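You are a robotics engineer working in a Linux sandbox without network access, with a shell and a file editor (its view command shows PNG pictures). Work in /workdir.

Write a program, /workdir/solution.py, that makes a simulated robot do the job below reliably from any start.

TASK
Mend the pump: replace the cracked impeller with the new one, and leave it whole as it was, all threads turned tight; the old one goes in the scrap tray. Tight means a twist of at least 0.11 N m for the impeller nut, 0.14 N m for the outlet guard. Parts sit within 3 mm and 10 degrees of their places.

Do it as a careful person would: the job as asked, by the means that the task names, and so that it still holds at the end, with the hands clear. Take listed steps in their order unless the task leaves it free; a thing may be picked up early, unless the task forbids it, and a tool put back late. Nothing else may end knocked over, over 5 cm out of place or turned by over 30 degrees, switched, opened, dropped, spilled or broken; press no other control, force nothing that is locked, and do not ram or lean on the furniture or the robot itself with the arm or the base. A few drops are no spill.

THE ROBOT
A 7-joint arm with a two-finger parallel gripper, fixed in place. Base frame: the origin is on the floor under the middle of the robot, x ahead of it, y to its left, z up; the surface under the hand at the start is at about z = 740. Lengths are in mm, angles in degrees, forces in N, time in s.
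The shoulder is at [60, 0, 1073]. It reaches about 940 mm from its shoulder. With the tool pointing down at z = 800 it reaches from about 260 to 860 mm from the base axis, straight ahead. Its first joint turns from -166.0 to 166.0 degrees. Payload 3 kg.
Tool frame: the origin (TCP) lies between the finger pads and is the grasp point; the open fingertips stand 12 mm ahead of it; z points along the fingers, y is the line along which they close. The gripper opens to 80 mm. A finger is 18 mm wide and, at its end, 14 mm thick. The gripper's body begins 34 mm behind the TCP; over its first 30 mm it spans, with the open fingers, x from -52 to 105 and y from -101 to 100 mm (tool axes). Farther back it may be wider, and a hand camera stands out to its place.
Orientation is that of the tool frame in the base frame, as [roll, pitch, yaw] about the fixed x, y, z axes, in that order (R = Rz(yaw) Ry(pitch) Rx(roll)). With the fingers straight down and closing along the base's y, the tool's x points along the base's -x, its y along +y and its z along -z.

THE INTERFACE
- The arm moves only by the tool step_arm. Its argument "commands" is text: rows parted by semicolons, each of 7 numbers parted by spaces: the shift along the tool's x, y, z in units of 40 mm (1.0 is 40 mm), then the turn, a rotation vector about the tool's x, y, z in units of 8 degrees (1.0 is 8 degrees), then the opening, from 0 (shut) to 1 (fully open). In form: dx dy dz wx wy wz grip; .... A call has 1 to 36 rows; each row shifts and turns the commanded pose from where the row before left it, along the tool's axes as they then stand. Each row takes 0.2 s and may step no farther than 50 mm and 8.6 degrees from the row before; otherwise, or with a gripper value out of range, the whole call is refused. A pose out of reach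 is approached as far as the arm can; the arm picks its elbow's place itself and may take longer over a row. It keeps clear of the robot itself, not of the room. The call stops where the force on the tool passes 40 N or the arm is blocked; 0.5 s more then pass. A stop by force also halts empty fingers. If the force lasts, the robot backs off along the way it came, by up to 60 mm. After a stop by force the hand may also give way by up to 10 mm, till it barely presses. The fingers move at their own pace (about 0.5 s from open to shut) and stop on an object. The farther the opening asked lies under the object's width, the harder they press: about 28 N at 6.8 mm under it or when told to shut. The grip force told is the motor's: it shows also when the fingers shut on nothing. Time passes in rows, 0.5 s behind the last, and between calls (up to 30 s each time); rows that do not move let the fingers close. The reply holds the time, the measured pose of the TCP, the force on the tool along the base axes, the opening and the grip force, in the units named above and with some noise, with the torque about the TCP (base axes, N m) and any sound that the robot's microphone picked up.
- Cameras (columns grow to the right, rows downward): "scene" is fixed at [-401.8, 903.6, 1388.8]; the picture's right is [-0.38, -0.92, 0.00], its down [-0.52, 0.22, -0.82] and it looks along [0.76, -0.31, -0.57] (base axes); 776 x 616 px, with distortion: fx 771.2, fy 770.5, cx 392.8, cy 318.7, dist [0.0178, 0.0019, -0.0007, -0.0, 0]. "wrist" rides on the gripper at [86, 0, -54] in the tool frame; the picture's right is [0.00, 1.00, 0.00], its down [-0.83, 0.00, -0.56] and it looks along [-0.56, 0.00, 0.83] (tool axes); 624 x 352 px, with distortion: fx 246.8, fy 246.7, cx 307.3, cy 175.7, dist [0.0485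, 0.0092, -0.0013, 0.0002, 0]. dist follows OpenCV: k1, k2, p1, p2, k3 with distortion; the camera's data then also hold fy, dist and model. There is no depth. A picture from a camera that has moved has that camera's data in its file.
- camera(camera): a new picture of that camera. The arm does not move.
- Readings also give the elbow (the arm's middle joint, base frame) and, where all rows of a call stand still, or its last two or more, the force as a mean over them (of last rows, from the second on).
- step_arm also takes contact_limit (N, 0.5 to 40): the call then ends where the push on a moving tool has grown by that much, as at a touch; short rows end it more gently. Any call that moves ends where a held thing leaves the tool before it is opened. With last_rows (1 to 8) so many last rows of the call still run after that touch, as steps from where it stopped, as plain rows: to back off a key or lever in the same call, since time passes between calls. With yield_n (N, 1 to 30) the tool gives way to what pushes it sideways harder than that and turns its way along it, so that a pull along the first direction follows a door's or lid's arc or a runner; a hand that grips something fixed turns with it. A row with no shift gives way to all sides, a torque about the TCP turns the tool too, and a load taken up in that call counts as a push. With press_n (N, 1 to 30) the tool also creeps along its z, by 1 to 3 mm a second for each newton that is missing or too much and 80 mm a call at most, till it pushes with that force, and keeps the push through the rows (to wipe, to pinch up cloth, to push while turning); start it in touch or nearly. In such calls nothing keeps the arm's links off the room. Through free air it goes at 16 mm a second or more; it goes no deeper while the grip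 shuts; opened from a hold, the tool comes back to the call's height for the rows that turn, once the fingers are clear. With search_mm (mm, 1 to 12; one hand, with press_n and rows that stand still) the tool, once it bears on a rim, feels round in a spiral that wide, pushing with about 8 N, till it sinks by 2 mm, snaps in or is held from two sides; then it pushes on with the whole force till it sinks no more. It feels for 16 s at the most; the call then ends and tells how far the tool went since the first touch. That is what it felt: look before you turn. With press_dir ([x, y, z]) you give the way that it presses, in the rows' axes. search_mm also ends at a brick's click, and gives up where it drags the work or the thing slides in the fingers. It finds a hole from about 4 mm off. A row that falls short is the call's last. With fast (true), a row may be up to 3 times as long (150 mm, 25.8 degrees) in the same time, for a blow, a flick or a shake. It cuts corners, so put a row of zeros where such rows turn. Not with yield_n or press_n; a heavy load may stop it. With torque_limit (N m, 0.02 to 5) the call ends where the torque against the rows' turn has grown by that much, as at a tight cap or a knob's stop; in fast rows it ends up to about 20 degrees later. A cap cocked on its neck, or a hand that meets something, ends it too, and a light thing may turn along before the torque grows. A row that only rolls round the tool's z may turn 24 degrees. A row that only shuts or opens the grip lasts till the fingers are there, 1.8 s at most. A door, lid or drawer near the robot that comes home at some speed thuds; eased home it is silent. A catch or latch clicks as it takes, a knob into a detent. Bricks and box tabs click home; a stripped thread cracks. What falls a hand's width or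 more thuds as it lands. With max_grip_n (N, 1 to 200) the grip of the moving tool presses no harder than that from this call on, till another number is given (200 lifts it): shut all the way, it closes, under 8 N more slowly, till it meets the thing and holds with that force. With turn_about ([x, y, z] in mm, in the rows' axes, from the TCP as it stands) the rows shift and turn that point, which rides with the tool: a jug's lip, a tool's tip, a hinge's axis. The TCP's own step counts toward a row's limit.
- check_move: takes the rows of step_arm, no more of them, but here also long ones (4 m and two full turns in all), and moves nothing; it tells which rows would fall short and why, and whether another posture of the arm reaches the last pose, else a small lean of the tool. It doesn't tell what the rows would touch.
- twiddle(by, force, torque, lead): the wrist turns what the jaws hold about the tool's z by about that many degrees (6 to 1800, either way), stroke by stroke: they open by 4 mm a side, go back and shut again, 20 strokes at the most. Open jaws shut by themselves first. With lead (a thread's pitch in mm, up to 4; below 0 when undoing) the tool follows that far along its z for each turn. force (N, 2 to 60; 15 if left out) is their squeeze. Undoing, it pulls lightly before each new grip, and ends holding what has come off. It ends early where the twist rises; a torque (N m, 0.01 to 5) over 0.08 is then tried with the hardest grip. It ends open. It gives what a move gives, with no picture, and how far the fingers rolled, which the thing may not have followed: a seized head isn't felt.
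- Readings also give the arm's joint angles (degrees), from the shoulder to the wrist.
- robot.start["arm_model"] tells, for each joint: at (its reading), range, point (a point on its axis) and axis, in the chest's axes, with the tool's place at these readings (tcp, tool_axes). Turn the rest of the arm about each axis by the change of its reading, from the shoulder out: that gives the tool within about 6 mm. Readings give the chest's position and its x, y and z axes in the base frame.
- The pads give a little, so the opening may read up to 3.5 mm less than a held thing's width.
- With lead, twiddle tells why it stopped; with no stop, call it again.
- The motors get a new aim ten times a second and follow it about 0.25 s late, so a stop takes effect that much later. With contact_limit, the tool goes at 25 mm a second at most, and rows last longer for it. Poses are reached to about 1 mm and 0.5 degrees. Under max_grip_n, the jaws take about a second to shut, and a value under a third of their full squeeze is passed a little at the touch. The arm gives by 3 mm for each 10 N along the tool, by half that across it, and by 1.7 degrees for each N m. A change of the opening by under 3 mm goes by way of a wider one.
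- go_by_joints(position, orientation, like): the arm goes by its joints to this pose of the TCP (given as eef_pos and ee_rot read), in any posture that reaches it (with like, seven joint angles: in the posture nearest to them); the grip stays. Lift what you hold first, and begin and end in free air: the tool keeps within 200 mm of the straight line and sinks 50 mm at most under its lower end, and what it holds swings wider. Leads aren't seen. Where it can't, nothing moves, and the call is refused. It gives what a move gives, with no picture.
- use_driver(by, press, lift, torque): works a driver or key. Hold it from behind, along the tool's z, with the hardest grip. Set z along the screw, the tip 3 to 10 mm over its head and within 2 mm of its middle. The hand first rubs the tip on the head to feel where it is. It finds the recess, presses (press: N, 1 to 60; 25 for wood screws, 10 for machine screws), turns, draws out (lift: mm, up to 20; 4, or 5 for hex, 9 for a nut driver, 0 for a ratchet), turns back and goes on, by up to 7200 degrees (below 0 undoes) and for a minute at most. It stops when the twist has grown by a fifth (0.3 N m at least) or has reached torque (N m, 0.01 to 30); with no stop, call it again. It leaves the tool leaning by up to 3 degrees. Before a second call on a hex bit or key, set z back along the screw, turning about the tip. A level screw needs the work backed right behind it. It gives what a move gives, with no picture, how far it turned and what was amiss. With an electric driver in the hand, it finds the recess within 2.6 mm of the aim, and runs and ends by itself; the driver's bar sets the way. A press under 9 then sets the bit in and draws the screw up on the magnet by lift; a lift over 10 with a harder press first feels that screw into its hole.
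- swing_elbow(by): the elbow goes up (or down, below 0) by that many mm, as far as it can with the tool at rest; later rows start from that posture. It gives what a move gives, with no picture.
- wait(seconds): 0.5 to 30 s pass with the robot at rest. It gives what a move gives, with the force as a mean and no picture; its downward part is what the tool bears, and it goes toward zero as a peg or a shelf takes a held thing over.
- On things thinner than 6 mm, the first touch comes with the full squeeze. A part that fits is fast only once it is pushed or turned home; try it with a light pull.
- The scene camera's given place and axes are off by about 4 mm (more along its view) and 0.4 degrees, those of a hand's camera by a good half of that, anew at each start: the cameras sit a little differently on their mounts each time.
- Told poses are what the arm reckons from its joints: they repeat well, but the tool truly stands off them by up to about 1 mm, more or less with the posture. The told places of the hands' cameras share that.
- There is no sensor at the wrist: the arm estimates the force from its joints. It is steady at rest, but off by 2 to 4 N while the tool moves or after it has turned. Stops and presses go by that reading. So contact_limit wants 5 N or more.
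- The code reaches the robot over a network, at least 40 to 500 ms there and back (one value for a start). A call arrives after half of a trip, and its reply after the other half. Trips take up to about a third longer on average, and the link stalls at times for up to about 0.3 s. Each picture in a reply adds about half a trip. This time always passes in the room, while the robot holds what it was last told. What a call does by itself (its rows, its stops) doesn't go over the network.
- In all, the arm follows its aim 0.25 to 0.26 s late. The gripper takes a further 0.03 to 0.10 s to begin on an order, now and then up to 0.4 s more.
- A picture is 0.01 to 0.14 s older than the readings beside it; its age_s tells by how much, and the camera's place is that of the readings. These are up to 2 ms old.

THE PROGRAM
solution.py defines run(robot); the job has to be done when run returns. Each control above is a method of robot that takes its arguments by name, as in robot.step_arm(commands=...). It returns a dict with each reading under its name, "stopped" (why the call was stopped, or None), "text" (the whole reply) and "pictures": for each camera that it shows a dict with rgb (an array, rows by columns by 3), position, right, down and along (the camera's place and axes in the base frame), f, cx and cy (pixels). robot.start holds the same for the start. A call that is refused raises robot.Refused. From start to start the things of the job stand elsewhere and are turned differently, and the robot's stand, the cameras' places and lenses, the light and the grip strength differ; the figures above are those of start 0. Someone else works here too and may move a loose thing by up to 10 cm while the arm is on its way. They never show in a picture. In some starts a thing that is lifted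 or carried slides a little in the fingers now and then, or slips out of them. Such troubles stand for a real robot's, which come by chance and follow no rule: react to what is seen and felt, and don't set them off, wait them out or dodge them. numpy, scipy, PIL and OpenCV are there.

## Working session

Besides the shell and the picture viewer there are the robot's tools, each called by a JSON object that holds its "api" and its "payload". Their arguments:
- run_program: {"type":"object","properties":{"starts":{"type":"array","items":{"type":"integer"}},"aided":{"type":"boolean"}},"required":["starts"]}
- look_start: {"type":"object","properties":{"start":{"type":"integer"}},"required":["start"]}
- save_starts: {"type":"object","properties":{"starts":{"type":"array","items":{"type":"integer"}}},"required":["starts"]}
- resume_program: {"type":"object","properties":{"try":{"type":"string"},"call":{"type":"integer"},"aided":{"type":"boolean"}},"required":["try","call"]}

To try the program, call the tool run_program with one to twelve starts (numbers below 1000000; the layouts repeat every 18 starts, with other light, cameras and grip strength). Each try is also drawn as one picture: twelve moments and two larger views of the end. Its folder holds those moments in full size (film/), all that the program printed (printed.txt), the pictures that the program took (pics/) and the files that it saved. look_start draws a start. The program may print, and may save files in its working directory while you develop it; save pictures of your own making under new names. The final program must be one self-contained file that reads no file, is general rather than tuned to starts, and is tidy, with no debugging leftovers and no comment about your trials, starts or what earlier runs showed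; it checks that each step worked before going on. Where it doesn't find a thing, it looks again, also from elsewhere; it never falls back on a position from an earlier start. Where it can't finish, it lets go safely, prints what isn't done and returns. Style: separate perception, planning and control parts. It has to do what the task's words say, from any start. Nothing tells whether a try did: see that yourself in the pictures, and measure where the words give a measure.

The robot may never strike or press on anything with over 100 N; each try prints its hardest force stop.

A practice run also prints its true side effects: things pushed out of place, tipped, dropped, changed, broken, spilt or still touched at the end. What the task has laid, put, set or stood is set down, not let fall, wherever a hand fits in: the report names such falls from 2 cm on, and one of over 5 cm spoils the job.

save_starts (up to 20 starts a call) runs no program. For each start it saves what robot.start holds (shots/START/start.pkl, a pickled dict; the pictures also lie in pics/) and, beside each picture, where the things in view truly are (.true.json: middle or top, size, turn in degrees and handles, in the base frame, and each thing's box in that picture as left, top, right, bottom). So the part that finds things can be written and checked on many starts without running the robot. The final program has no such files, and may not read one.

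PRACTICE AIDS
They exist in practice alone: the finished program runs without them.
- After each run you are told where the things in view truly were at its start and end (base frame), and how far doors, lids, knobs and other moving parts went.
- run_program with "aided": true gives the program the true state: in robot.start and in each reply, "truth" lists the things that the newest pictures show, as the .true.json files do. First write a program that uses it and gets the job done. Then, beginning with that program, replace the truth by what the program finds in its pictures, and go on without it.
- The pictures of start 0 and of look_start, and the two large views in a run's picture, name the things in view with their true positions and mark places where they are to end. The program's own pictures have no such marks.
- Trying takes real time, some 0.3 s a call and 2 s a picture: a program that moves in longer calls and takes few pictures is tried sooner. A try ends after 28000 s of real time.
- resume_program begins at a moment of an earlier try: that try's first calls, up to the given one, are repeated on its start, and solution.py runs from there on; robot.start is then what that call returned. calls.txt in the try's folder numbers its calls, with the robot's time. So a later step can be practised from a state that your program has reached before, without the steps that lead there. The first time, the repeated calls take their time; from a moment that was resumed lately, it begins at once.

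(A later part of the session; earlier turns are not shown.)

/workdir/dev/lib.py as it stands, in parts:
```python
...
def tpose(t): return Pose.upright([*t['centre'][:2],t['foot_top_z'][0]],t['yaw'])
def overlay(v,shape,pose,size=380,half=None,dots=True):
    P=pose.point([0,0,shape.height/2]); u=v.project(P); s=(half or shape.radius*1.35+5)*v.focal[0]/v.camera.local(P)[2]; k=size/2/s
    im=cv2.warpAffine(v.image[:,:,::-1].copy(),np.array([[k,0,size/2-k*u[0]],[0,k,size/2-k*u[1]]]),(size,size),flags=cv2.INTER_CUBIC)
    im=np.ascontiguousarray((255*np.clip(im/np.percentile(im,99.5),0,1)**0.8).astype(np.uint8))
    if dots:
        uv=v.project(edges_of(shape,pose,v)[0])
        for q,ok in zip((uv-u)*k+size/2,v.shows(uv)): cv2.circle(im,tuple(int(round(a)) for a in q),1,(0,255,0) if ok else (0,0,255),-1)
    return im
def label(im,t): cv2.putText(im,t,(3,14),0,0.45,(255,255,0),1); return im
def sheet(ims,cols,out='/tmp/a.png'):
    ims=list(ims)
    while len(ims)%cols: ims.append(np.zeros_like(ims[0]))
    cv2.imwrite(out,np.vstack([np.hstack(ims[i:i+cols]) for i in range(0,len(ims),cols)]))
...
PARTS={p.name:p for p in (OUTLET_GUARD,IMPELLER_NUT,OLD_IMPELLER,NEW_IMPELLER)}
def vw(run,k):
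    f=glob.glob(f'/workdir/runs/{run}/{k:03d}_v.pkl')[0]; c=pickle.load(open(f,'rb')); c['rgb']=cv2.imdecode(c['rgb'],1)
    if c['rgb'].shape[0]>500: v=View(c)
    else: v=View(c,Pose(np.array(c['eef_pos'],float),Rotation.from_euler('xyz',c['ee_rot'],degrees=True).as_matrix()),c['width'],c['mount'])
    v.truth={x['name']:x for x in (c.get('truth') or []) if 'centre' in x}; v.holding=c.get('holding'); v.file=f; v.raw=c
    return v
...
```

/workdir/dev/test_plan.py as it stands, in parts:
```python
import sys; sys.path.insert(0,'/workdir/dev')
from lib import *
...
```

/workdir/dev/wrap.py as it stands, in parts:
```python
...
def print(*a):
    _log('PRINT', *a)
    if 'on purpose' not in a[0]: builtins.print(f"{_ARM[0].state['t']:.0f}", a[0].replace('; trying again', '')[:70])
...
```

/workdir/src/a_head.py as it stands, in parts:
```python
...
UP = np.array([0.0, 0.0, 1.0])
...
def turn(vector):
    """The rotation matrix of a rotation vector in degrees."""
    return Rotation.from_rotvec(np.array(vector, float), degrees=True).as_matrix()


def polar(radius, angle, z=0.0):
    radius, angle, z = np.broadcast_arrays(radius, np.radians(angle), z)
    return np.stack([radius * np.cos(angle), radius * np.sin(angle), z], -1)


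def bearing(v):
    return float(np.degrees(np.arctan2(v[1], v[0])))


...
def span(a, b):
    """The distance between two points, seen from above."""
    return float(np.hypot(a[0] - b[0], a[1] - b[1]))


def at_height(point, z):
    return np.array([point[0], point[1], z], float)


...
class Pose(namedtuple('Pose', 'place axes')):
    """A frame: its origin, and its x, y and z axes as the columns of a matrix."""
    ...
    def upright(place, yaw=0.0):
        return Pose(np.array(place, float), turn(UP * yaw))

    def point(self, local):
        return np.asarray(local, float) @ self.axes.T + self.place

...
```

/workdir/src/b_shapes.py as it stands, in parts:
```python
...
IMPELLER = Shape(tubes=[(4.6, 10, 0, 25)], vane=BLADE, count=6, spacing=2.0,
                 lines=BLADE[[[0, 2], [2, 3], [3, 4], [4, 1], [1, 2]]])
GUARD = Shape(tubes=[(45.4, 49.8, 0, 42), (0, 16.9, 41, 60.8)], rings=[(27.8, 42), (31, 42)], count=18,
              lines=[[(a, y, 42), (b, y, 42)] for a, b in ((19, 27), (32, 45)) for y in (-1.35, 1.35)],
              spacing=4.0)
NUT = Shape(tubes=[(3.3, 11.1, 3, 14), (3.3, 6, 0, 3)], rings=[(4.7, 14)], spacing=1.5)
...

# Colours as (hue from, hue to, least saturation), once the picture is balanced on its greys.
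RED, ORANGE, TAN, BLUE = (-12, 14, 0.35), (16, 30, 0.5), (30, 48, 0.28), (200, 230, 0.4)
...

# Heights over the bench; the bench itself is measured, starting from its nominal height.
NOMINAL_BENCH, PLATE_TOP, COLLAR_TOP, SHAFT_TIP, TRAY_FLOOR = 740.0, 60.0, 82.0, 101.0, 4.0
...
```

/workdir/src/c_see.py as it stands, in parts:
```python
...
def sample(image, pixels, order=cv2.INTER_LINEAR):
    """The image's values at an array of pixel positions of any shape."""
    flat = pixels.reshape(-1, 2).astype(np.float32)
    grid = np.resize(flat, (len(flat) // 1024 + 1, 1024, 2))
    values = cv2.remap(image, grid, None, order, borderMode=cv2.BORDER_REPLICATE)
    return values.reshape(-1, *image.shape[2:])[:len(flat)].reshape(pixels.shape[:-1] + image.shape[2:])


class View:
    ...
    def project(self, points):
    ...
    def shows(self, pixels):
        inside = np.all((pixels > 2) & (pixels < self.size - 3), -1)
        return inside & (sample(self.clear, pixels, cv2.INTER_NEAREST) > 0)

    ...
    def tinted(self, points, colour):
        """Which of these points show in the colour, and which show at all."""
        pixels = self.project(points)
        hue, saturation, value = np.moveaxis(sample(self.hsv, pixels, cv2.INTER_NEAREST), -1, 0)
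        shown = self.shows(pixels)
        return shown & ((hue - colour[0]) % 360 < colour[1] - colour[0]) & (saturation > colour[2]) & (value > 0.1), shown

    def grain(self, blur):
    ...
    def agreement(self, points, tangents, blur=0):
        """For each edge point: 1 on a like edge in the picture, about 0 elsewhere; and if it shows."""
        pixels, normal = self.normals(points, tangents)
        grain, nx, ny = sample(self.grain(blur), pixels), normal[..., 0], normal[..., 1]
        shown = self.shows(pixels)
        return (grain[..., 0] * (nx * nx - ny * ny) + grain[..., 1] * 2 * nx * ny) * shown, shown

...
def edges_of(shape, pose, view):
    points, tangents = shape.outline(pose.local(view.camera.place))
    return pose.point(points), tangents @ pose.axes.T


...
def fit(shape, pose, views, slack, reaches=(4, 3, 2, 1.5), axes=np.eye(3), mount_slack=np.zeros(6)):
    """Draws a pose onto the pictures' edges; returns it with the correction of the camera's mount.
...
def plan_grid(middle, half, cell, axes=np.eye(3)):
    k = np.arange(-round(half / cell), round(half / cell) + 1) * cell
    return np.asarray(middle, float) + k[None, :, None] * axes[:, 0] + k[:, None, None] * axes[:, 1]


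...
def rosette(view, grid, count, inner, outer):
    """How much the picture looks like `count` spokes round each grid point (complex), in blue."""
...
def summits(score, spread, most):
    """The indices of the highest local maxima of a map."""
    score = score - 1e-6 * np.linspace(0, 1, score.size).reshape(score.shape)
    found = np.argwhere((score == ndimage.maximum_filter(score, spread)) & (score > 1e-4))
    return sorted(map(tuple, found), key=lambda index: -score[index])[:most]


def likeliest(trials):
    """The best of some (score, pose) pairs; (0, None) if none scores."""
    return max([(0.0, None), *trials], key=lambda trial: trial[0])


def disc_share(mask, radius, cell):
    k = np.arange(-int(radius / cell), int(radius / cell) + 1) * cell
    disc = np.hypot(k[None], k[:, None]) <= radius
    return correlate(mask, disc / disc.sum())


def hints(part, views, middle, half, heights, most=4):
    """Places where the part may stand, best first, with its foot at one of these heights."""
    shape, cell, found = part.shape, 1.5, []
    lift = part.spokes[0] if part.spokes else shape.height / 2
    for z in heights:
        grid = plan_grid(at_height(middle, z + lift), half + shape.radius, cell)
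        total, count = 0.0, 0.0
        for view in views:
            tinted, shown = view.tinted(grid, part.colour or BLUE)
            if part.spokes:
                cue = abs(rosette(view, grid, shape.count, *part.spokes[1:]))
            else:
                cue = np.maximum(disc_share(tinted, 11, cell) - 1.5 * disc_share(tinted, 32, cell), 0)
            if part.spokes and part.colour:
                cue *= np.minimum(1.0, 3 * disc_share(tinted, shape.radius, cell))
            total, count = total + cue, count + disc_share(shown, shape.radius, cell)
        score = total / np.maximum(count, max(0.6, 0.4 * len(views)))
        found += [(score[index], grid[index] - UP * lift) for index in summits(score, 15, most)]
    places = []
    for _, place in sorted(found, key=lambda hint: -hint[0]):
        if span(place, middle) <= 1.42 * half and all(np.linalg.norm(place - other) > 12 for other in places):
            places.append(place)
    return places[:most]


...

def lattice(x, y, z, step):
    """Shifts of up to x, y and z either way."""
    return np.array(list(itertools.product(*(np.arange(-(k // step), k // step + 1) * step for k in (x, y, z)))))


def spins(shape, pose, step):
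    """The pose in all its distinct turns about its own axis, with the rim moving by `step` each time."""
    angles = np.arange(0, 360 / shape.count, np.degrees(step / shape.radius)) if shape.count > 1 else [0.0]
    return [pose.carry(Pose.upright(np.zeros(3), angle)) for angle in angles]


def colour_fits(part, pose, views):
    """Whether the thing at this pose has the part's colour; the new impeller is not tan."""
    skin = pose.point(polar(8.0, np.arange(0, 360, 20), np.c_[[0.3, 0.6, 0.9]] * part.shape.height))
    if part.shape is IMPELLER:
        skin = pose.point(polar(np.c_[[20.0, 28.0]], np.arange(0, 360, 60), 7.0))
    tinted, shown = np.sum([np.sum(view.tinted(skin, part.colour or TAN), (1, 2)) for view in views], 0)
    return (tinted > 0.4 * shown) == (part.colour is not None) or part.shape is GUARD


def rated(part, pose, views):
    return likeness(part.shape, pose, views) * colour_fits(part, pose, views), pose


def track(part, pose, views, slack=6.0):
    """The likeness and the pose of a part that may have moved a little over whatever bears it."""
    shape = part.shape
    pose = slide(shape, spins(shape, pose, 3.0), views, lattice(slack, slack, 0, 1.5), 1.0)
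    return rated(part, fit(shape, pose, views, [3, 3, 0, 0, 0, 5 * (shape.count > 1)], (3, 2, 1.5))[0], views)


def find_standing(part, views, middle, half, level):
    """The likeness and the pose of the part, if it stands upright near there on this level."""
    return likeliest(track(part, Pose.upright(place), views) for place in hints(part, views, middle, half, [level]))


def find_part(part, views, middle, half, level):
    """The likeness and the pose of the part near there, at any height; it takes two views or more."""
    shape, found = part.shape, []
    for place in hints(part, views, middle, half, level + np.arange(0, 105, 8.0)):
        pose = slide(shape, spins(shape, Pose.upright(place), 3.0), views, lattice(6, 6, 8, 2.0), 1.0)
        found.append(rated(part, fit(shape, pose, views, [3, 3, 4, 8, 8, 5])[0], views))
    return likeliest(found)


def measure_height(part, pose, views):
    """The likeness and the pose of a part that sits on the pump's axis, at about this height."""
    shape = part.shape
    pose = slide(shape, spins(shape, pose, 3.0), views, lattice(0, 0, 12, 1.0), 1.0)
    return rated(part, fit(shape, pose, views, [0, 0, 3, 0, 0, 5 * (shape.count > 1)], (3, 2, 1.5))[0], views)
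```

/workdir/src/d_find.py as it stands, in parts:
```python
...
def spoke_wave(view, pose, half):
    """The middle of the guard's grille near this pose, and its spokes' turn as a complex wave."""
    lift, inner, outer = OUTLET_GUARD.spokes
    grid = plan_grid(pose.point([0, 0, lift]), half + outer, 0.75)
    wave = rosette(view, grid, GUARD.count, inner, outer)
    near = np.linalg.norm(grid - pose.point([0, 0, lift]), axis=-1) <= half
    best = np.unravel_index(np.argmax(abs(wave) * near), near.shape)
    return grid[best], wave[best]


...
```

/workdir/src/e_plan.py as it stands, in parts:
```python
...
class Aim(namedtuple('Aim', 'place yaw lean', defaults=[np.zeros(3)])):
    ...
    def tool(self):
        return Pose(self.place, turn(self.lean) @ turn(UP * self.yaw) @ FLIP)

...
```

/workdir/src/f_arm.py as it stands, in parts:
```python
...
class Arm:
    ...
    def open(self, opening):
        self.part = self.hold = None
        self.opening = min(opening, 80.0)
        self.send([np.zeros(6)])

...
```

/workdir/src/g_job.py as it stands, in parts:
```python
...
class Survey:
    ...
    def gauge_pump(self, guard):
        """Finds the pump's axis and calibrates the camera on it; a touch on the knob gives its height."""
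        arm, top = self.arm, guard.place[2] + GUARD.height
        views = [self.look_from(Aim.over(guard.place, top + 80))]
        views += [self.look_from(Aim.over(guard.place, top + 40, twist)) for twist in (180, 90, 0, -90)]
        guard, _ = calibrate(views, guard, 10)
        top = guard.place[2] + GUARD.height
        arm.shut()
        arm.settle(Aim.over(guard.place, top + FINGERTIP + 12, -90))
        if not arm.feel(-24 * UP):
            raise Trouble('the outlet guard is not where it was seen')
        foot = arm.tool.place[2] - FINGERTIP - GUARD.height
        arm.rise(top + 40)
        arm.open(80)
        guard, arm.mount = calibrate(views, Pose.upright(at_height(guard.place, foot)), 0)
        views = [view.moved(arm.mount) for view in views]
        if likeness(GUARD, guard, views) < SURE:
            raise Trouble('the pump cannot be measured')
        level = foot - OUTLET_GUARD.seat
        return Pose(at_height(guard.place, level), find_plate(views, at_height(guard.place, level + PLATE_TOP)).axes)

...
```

View /tmp/a.png

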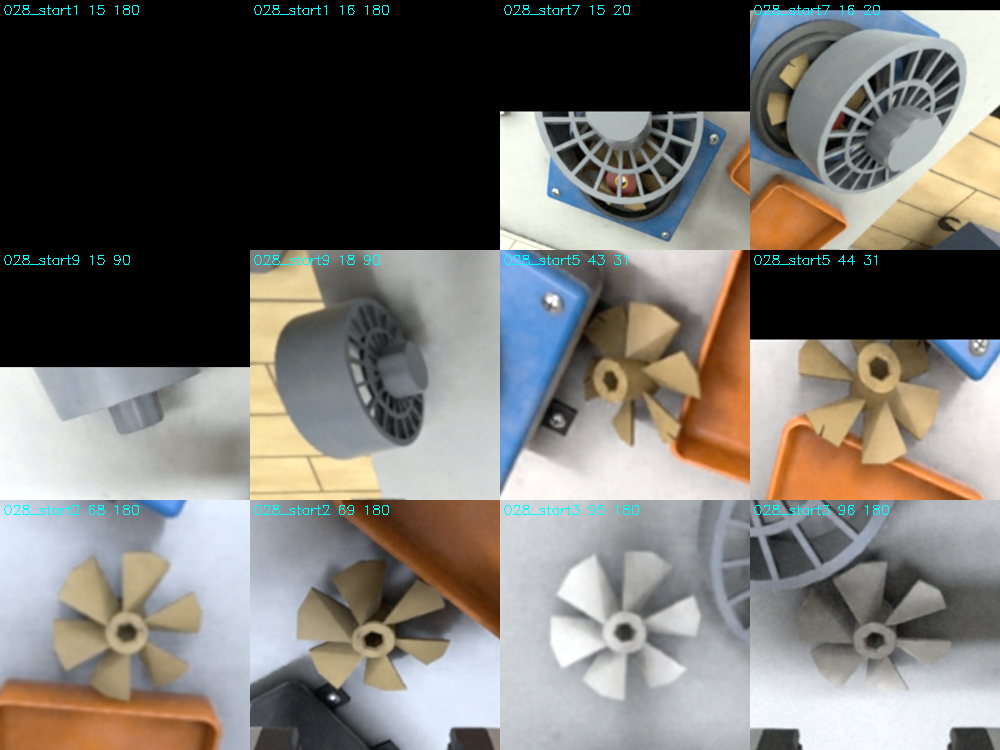

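```bash
cd /workdir; cat > /tmp/m.py <<'E'
import sys; sys.path.insert(0,'/workdir/dev')
from lib import *
S={}
for run in sorted(glob.glob('/workdir/runs/027_*')+glob.glob('/workdir/runs/028_*')):
    r=run.split('/')[-1]; n=len(glob.glob(run+'/*_v.pkl'))
    for k in range(8,min(n,60),2):
        v=vw(r,k)
        if v.tool is None or v.tool.place[2]<925 or v.holding: continue
        for name in ('outlet guard','new impeller'):
            t=v.truth.get(name)
            if not t or t['tilt']>2 or (name=='new impeller' and t['centre'][2]>760): continue
            T=tpose(t); b=bearing(v.camera.place-T.place)
            if name=='outlet guard': sets={'knob':T.point(polar(9.,np.arange(0,360,40),60.8)),'wall':T.place+polar(49.8,b+np.arange(-30,31,10),22.)}
            else: sets={'vane':T.point(polar(np.c_[[20.,27.]],np.arange(0,360,60),7.)).reshape(-1,3),'bench':T.point(polar(50.,np.arange(0,360,30),0.))}
            for q,P in sets.items():
                if q=='wall' and span(v.camera.place,T.place)<100: continue
                px=v.project(P)
                if v.shows(px).all(): S.setdefault(q,[]).append(np.median(sample(v.hsv,px),0))
for q,a in S.items(): print(q,len(a)); print(np.percentile(a,[2,10,50,90,98],axis=0).T)
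E
python3 /tmp/m.py
```

```text
knob 90
[[212.89 214.01 217.1  219.34 222.04]
 [  0.08   0.11   0.14   0.25   0.27]
 [  0.58   0.69   0.93   1.39   1.48]]
wall 77
[[204.42 207.84 215.19 219.01 221.94]
 [  0.05   0.07   0.14   0.22   0.25]
 [  0.38   0.42   0.54   0.61   0.66]]
vane 61
[[ 28.75  30.15  36.26 179.05 221.79]
 [  0.01   0.01   0.02   0.04   0.05]
 [  1.03   1.11   1.33   1.46   1.56]]
bench 60
[[163.22 193.87 213.36 224.55 233.28]
 [  0.01   0.01   0.02   0.03   0.05]
 [  0.87   0.96   1.13   1.26   1.31]]
```

```bash
cd /workdir; python3 - <<'E'
s=open('src/b_shapes.py').read()
a=s.index('# Colours as'); b=s.index('# Heights over the bench')
s=s[:a]+'''# Colours as (hue from, hue to, saturation from, saturation to), with the picture balanced on its greys.
RED, ORANGE, TAN = (-12, 14, 0.35, 1), (16, 30, 0.5, 1), (30, 48, 0.28, 1)
BLUE, SLATE = (200, 230, 0.4, 1), (195, 235, 0.07, 0.33)

# A way to take a part: the middle of what is pinched, along the closing line and up the axis; its
# width; the jaws' opening; and the step between the closing lines that serve.
Grip = namedtuple('Grip', 'offset height width opening step')
KNOB, WALL = Grip(0, 50, 34, 52, 10), Grip(47.6, 8, 4.4, 28, 10)
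HUB, VANE_TIPS = Grip(0, 20.5, 19, 37, 10), Grip(0, 7, 72, 80, 60)
BARREL = Grip(0, 7, 22.5, 40, 10)

# core: height of what marks it in a picture; spokes: their inner and outer radius; grips: the one
# to work with comes first; pitch: of its thread; seat: height of its foot over the bench when fitted.
Part = namedtuple('Part', 'name shape colour core spokes grips pitch seat')
OUTLET_GUARD = Part('outlet guard', GUARD, SLATE, 42, (19, 45), (KNOB, WALL), 4.0, 70.0)
IMPELLER_NUT = Part('impeller nut', NUT, RED, 8.5, None, (BARREL,), 1.0, 92.0)
OLD_IMPELLER = Part('cracked impeller', IMPELLER, TAN, 7, (15, 35), (HUB, VANE_TIPS), 0.0, 67.0)
NEW_IMPELLER = Part('new impeller', IMPELLER, None, 7, (15, 35), (HUB, VANE_TIPS), 0.0, 67.0)

'''+s[b:]
open('src/b_shapes.py','w').write(s)

s=open('src/c_see.py').read()
s=s.replace("""        return shown & ((hue - colour[0]) % 360 < colour[1] - colour[0]) & (saturation > colour[2]) & (value > 0.1), shown
""","""        hued = (hue - colour[0]) % 360 < colour[1] - colour[0]
        return shown & hued & (saturation > colour[2]) & (saturation <= colour[3]) & (value > 0.2), shown
""")
a=s.index('def hints('); b=s.index('def lattice(')
s=s[:a]+'''def cue(part, view, grid, cell):
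    """How much the picture suggests the part's core at each grid point: by spokes, and by colour."""
    score = abs(rosette(view, grid, part.shape.count, *part.spokes)) if part.spokes else 0.0
    if part.colour:
        tinted, radius = view.tinted(grid, part.colour)[0], part.shape.radius
        patch = np.maximum(disc_share(tinted, radius, cell) - 1.5 * disc_share(tinted, 2.5 * radius, cell), 0)
        score = score * np.minimum(1.0, 8 * patch) + patch
    return score


def hints(part, views, middle, half, heights, most=4):
    """Places where the part's core may be, best first, at one of these heights."""
    cell, radius, found = 3.0 if part.shape is IMPELLER else 2.0, part.shape.radius, []
    for z in heights:
        grid = plan_grid(at_height(middle, z), half + radius, cell)
        seen = sum(disc_share(view.shows(view.project(grid)), radius, cell) for view in views)
        score = sum(cue(part, view, grid, cell) for view in views) / np.maximum(seen, min(1.8, 0.6 * len(views)))
        found += [(score[index], grid[index]) for index in summits(score, 11, most)]
    places = []
    for _, place in sorted(found, key=lambda hint: -hint[0]):
        if all(np.linalg.norm(place - other) > max(12, 0.6 * radius) for other in places):
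            places.append(place)
    return places[:most]


def ranked(shape, poses, views, shifts, blur):
    """Each of the poses under the best of these shifts, with the best first."""
    trials = []
    for pose in poses:
        scores, shown, count = 0.0, 0, 0
        for view in views:
            points, tangents = (a[::2] for a in edges_of(shape, pose, view))
            score, seen = view.agreement(points + shifts[:, None], tangents, blur)
            scores, shown, count = scores + score.sum(1), shown + seen.sum(1), count + len(points)
        scores = scores / np.maximum(shown, 0.5 * count)
        trials.append((scores.max(), Pose(pose.place + shifts[scores.argmax()], pose.axes)))
    return [pose for _, pose in sorted(trials, key=lambda trial: -trial[0])]


def slide(shape, poses, views, shifts, blur):
    return ranked(shape, poses, views, shifts, blur)[0]


'''+s[b:]
a=s.index('def find_standing('); b=s.index('def measure_height(')
s=s[:a]+'''def find_standing(part, views, middle, half, level):
    """The likeness and the pose of the part, if it stands upright near there on this level."""
    return likeliest(track(part, Pose.upright(at_height(core, level)), views)
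                     for core in hints(part, views, middle, half, [level + part.core]))


def posed(part, core, tilt, heading):
    axes = turn(polar(tilt, heading))
    return Pose(core - part.core * axes[:, 2], axes)


def refined(part, pose, views):
    shape = part.shape
    pose = slide(shape, spins(shape, pose, 3.0), views, lattice(6, 6, 8, 2.0), 1.0)
    return rated(part, fit(shape, pose, views, [3, 3, 4, 12, 12, 8], (5, 4, 4, 3, 3, 2, 1.5))[0], views)


def find_flat(part, views, cores):
    """The likeness and the pose of the part, if it lies about flat, either way up, at one of these."""
    return likeliest(refined(part, posed(part, core, tilt, 0), views) for core in cores for tilt in (0, 180))


def find_tumbled(part, views, core):
    """The likeness and the pose of the part about there, however it lies."""
    shape, reach = part.shape, 0.2 * part.shape.radius + 4
    poses = [posed(part, core, tilt, heading) for tilt in range(18, 180, 18)
             for heading in np.linspace(0, 360, round(20 * np.sin(np.radians(tilt))), endpoint=False)]
    poses = [spun for pose in poses for spun in spins(shape, pose, 10.0 if shape is IMPELLER else 99.0)]
    poses = ranked(shape, poses, views, lattice(reach, reach, reach, reach / 2), 2.0)
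    return likeliest(refined(part, pose, views) for pose in poses[:8])


'''+s[b:]
s=s.replace("return (tinted > 0.4 * shown) == (part.colour is not None) or part.shape is GUARD","return part.shape is GUARD or (tinted > 0.4 * shown) == (part.colour is not None)")
open('src/c_see.py','w').write(s)
s=open('src/d_find.py').read()
s=s.replace('''    lift, inner, outer = OUTLET_GUARD.spokes
    grid = plan_grid(pose.point([0, 0, lift]), half + outer, 0.75)
    wave = rosette(view, grid, GUARD.count, inner, outer)
    near = np.linalg.norm(grid - pose.point([0, 0, lift]), axis=-1) <= half
''','''    core = pose.point(UP * OUTLET_GUARD.core)
    grid = plan_grid(core, half + GUARD.radius, 0.75)
    wave = rosette(view, grid, GUARD.count, *OUTLET_GUARD.spokes)
    near = np.linalg.norm(grid - core, axis=-1) <= half
''')
open('src/d_find.py','w').write(s)
E
cat > dev/test_tumble.py <<'E'
import sys; sys.path.insert(0,'/workdir/dev')
from lib import *
ims=[]
G='outlet guard'
for run,name,ks in [(f'028_start{s}',G,(19,20,21)) for s in (1,6,7,9,10,11,12,17)]+[('028_start5','cracked impeller',(47,48,49)),('028_start5','cracked impeller',(43,44)),('028_start2','cracked impeller',(67,68)),('028_start3','new impeller',(94,95)),('027_start17','cracked impeller',(21,22))]:
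    V=[vw(run,k) for k in ks]; t=[v.truth[name] for v in V if name in v.truth][0]; part=PARTS[name]; t0=time.time(); c=np.array(t['centre'])
    H=hints(part,V,c+[20,-15,0],100,740+np.arange(5,140,9.)); t1=time.time()
    s,p=find_flat(part,V,H); t2=time.time(); s2,p2=find_tumbled(part,V,H[0])
    f=lambda s,p: (round(s,2),round(p.tilt),round(np.linalg.norm(p.point(UP*part.shape.height/2)-c),1)) if p else None
    print(run,name,t['tilt'],[round(np.linalg.norm(h-c)) for h in H],'flat',f(s,p),'tumbled',f(s2,p2),round(t1-t0,1),round(t2-t1,1),round(time.time()-t2,1))
    ims.append(label(overlay(V[0],part.shape,likeliest([(s,p),(s2,p2)])[1],250),run))
sheet(ims[:12],4)
E
python3 dev/test_tumble.py 2>&1 | sed 's/np.float64//g'
```

```text
/workdir/dev/lib.py:15: RuntimeWarning: invalid value encountered in divide
  im=np.ascontiguousarray((255*np.clip(im/np.percentile(im,99.5),0,1)**0.8).astype(np.uint8))
/workdir/dev/lib.py:15: RuntimeWarning: invalid value encountered in cast
  im=np.ascontiguousarray((255*np.clip(im/np.percentile(im,99.5),0,1)**0.8).astype(np.uint8))
028_start1 outlet guard 180 [29, 27, 7, 44] flat (0.58, 180, (0.3)) tumbled (0.25, 90, (11.0)) 0.6 3.0 4.1
028_start6 outlet guard 180 [29, 43, 58, 46] flat (0.33, 0, (18.6)) tumbled (0.2, 17, (20.3)) 0.6 2.8 4.0
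028_start7 outlet guard 20 [2, 31, 41, 61] flat (0.29, 2, (3.5)) tumbled (0.73, 19, (0.3)) 0.6 2.9 3.8
028_start9 outlet guard 90 [18, 21, 55, 48] flat (0.13, 179, (13.5)) tumbled (0.49, 90, (2.1)) 0.6 2.8 3.3
028_start10 outlet guard 180 [29, 27, 47, 62] flat (0.32, 0, (19.0)) tumbled (0.21, 145, (24.9)) 0.5 2.6 3.7
028_start11 outlet guard 180 [29, 8, 43, 65] flat (0.59, 180, (0.4)) tumbled (0.22, 16, (19.7)) 0.5 2.5 3.7
028_start12 outlet guard 18 [21, 21, 34, 95] flat (0.44, 6, (4.8)) tumbled (0.74, 19, (0.9)) 0.5 2.7 4.2
028_start17 outlet guard 180 [29, 27, 58, 60] flat (0.29, 0, (18.5)) tumbled (0.24, 89, (10.0)) 0.5 2.7 3.8
028_start5 cracked impeller 31 [135, 13, 32, 14] flat ((0.24), 174, (3.0)) tumbled ((0.26), 95, (149.4)) 0.3 3.8 8.9
028_start5 cracked impeller 31 [18, 5, 32, 156] flat ((0.29), 2, (2.6)) tumbled ((0.65), 31, (2.9)) 0.2 2.6 6.2
028_start2 cracked impeller 180 [3, 140, 31, 150] flat ((0.64), 179, (2.4)) tumbled ((0.64), 179, (2.4)) 0.2 2.5 6.2
028_start3 new impeller 180 [11, 149, 189, 137] flat ((0.67), 179, (1.9)) tumbled ((0.67), 179, (1.9)) 0.1 2.5 6.1
027_start17 cracked impeller 0 [7, 110, 104, 108] flat ((0.57), 0, (1.8)) tumbled ((0.57), 0, (1.8)) 0.2 2.4 6.1
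```

```bash
cd /workdir; ls; ls src dev runs; wc -l src/*; cat src/a_head.py src/b_shapes.py
```

```text
dev
pics
runs
shots
solution.py
src
start0
dev:
aided1.py
aided2.py
build.sh
cal.py
core0.py
drop.py
e1.py
e10.py
e11.py
e12.py
e13.py
e14.py
e2.py
e3.py
e4.py
e5.py
e6.py
e7.py
e8.py
e9.py
fk.py
geo_guard.py
geo_imp.py
inl.py
lib.py
lib0.py
mk2.py
mont.py
mounts.pkl
ortho.py
quit.py
test_find.py
test_held.py
test_map.py
test_plan.py
test_pump.py
test_tumble.py
wrap.py
x_hand.py
zoom.py

runs:
002_start0
003_start0
004_start0
005_start0
006_start0
007_start0
008_start0
009_start0
010_start0
011_start0
012_start0
013_start0
014_start1
014_start2
014_start3
014_start4
015_start4
015_start5
015_start8
016_start2
016_start4
016_start8
017_start4
018_start4
019_start4
021_start4
021_start8
022_start0
023_start0
024_start5
025_start10
025_start11
025_start12
025_start13
025_start14
025_start15
025_start16
025_start4
025_start6
025_start7
025_start8
025_start9
026_start0
027_start17
027_start18
027_start19
027_start20
027_start21
027_start22
027_start23
027_start24
027_start25
027_start26
027_start27
027_start28
028_start0
028_start1
028_start10
028_start11
028_start12
028_start17
028_start2
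028_start3
028_start5
028_start6
028_start7
028_start9
029_start1
030_start1

src:
a_head.py
b_shapes.py
c_see.py
d_find.py
e_plan.py
f_arm.py
g_job.py
   89 src/a_head.py
  101 src/b_shapes.py
  318 src/c_see.py
   76 src/d_find.py
  202 src/e_plan.py
  113 src/f_arm.py
  362 src/g_job.py
 1261 total
"""Mend the pump: swap its cracked impeller for the new one and scrap the old one.

The file has four parts: the shapes of the things, perception (pictures to poses), planning
(poses to spots, grasps and paths) and control (the arm, its skills and the job itself).
Lengths are in mm and angles in degrees, in the robot's base frame unless said otherwise.
"""
import copy
import itertools
from collections import namedtuple

import cv2
import numpy as np
from scipy import ndimage
from scipy.spatial import ConvexHull
from scipy.spatial.transform import Rotation

UP = np.array([0.0, 0.0, 1.0])


def unit(v):
    v = np.asarray(v, float)
    return v / np.maximum(np.linalg.norm(v, axis=-1, keepdims=True), 1e-9)


def turn(vector):
    """The rotation matrix of a rotation vector in degrees."""
    return Rotation.from_rotvec(np.array(vector, float), degrees=True).as_matrix()


def polar(radius, angle, z=0.0):
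    radius, angle, z = np.broadcast_arrays(radius, np.radians(angle), z)
    return np.stack([radius * np.cos(angle), radius * np.sin(angle), z], -1)


def bearing(v):
    return float(np.degrees(np.arctan2(v[1], v[0])))


def wrap(angle, period=360.0):
    return (angle + period / 2) % period - period / 2


def span(a, b):
    """The distance between two points, seen from above."""
    return float(np.hypot(a[0] - b[0], a[1] - b[1]))


def at_height(point, z):
    return np.array([point[0], point[1], z], float)


def swing_to(axis, start=UP):
    """The rotation vector of the shortest turn that takes `start` to `axis`."""
    normal = np.cross(start, axis)
    if np.linalg.norm(normal) < 1e-6:
        normal = np.cross(start, [1.0, 0.0, 0.0]) * 1e-6
    return unit(normal) * np.degrees(np.arccos(np.clip(np.dot(start, axis), -1, 1)))


class Pose(namedtuple('Pose', 'place axes')):
    """A frame: its origin, and its x, y and z axes as the columns of a matrix."""

    @staticmethod
    def upright(place, yaw=0.0):
        return Pose(np.array(place, float), turn(UP * yaw))

    def point(self, local):
        return np.asarray(local, float) @ self.axes.T + self.place

    def local(self, point):
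        return (np.asarray(point, float) - self.place) @ self.axes

    def carry(self, inner):
        return Pose(self.point(inner.place), self.axes @ inner.axes)

    def relative(self, outer):
        return Pose(self.local(outer.place), self.axes.T @ outer.axes)

    @property
    def axis(self):
        return self.axes[:, 2]

    @property
    def tilt(self):
        return float(np.degrees(np.arccos(np.clip(self.axes[2, 2], -1, 1))))

    @property
    def yaw(self):
        return bearing(turn(-swing_to(self.axis)) @ self.axes[:, 0])


# ------------------------------------------------------------------------------------------------
# Shapes
# ------------------------------------------------------------------------------------------------

class Shape:
    """The edges and the bulk of a thing; its origin is the middle of its foot, z its axis.

    tubes: (inner radius, outer radius, foot, top); rings: painted or thin circles (radius, z);
    lines and the convex `vane` come `count` times round the axis.
    """

    def __init__(self, tubes=(), rings=(), lines=(), vane=None, count=1, spacing=3.0):
        self.tubes, self.count = tubes, count
        self.faces = None if vane is None else ConvexHull(vane).equations
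        points, tangents = [], []
        for radius, z in [(r, z) for tube in tubes for r in tube[:2] for z in tube[2:] if r] + list(rings):
            angles = np.linspace(0, 360, max(16, int(2 * np.pi * radius / spacing)), endpoint=False)
            points.append(polar(radius, angles, z))
            tangents.append(polar(1.0, angles + 90))
        for k, line in itertools.product(range(count), lines):
            a, b = np.array(line, float) @ turn(UP * 360 * k / count).T
            n = max(2, int(np.linalg.norm(b - a) / spacing))
            points.append(a + np.outer((np.arange(n) + 0.5) / n, b - a))
            tangents.append(np.tile(unit(b - a), (n, 1)))
        self.points, self.tangents = np.vstack(points), np.vstack(tangents)
        self.radius = np.hypot(*self.points[:, :2].T).max()
        self.height = self.points[:, 2].max()
        self.spacing = spacing

    def contains(self, points, skin=0.2):
        r, z = np.hypot(points[..., 0], points[..., 1]), points[..., 2]
        inside = np.zeros(r.shape, bool)
        for inner, outer, foot, top in self.tubes:
            inside |= (r > inner + skin * (inner > 0)) & (r < outer - skin) & (z > foot + skin) & (z < top - skin)
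        if self.faces is not None:
            folded = polar(r, wrap(np.degrees(np.arctan2(points[..., 1], points[..., 0])), 360 / self.count), z)
            inside |= np.all(folded @ self.faces[:, :3].T + self.faces[:, 3] < -skin, -1)
        return inside

    def outline(self, eye):
        """The edge points and their tangents that are seen from `eye`, all in the own frame."""
        points, tangents = [self.points], [self.tangents]
        for _, outer, foot, top in self.tubes:
            graze = np.degrees(np.arccos(min(1.0, outer / max(np.hypot(*eye[:2]), 1e-6))))
            heights = np.arange(foot + self.spacing / 2, top, self.spacing)
            for side in (-graze, graze) if graze > 0 else ():
                points.append(polar(outer, bearing(eye) + side, heights))
                tangents.append(np.tile(UP, (len(heights), 1)))
        points, tangents = np.vstack(points), np.vstack(tangents)
        if self.tubes:
            steps = np.r_[np.arange(0.8, 8, 0.8), np.arange(8, 2 * self.radius, 2.0)]
            seen = ~self.contains(points[:, None] + steps[:, None] * unit(eye - points)[:, None]).any(1)
            points, tangents = points[seen], tangents[seen]
        return points, tangents


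def rectangle(half_x, half_y, z, corner):
    """Two sides of a rectangle with cut corners; a half turn gives the other two."""
    return [[(half_x, corner - half_y, z), (half_x, half_y - corner, z)],
            [(corner - half_x, half_y, z), (half_x - corner, half_y, z)]]


BLADE = polar([9.3, 9.3, 35, 36, 35], [-26, 27, -19, 0, 19], [1.5, 13.3, 2.5, 6.7, 11])
IMPELLER = Shape(tubes=[(4.6, 10, 0, 25)], vane=BLADE, count=6, spacing=2.0,
                 lines=BLADE[[[0, 2], [2, 3], [3, 4], [4, 1], [1, 2]]])
GUARD = Shape(tubes=[(45.4, 49.8, 0, 42), (0, 16.9, 41, 60.8)], rings=[(27.8, 42), (31, 42)], count=18,
              lines=[[(a, y, 42), (b, y, 42)] for a, b in ((19, 27), (32, 45)) for y in (-1.35, 1.35)],
              spacing=4.0)
NUT = Shape(tubes=[(3.3, 11.1, 3, 14), (3.3, 6, 0, 3)], rings=[(4.7, 14)], spacing=1.5)
PLATE = Shape(lines=rectangle(68, 60.5, 0, 6), count=2)
TRAY = Shape(lines=rectangle(70, 60, 30, 10), count=2)

# Colours as (hue from, hue to, saturation from, saturation to), with the picture balanced on its greys.
RED, ORANGE, TAN = (-12, 14, 0.35, 1), (16, 30, 0.5, 1), (30, 48, 0.28, 1)
BLUE, SLATE = (200, 230, 0.4, 1), (195, 235, 0.07, 0.33)

# A way to take a part: the middle of what is pinched, along the closing line and up the axis; its
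# width; the jaws' opening; and the step between the closing lines that serve.
Grip = namedtuple('Grip', 'offset height width opening step')
KNOB, WALL = Grip(0, 50, 34, 52, 10), Grip(47.6, 8, 4.4, 28, 10)
HUB, VANE_TIPS = Grip(0, 20.5, 19, 37, 10), Grip(0, 7, 72, 80, 60)
BARREL = Grip(0, 7, 22.5, 40, 10)

# core: height of what marks it in a picture; spokes: their inner and outer radius; grips: the one
# to work with comes first; pitch: of its thread; seat: height of its foot over the bench when fitted.
Part = namedtuple('Part', 'name shape colour core spokes grips pitch seat')
OUTLET_GUARD = Part('outlet guard', GUARD, SLATE, 42, (19, 45), (KNOB, WALL), 4.0, 70.0)
IMPELLER_NUT = Part('impeller nut', NUT, RED, 8.5, None, (BARREL,), 1.0, 92.0)
OLD_IMPELLER = Part('cracked impeller', IMPELLER, TAN, 7, (15, 35), (HUB, VANE_TIPS), 0.0, 67.0)
NEW_IMPELLER = Part('new impeller', IMPELLER, None, 7, (15, 35), (HUB, VANE_TIPS), 0.0, 67.0)

# Heights over the bench; the bench itself is measured, starting from its nominal height.
NOMINAL_BENCH, PLATE_TOP, COLLAR_TOP, SHAFT_TIP, TRAY_FLOOR = 740.0, 60.0, 82.0, 101.0, 4.0
THREAD_LENGTH = 7.0
SHOULDER = np.array([60.0, 0.0, 1073.0])

FINGER_PROFILE = [(-1, 13), (15, 13), (-1, -12), (8, -36), (34, -36), (28, -16)]
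EDGE_CONTRAST = 0.03
SURE, LIKELY = 0.52, 0.38
```

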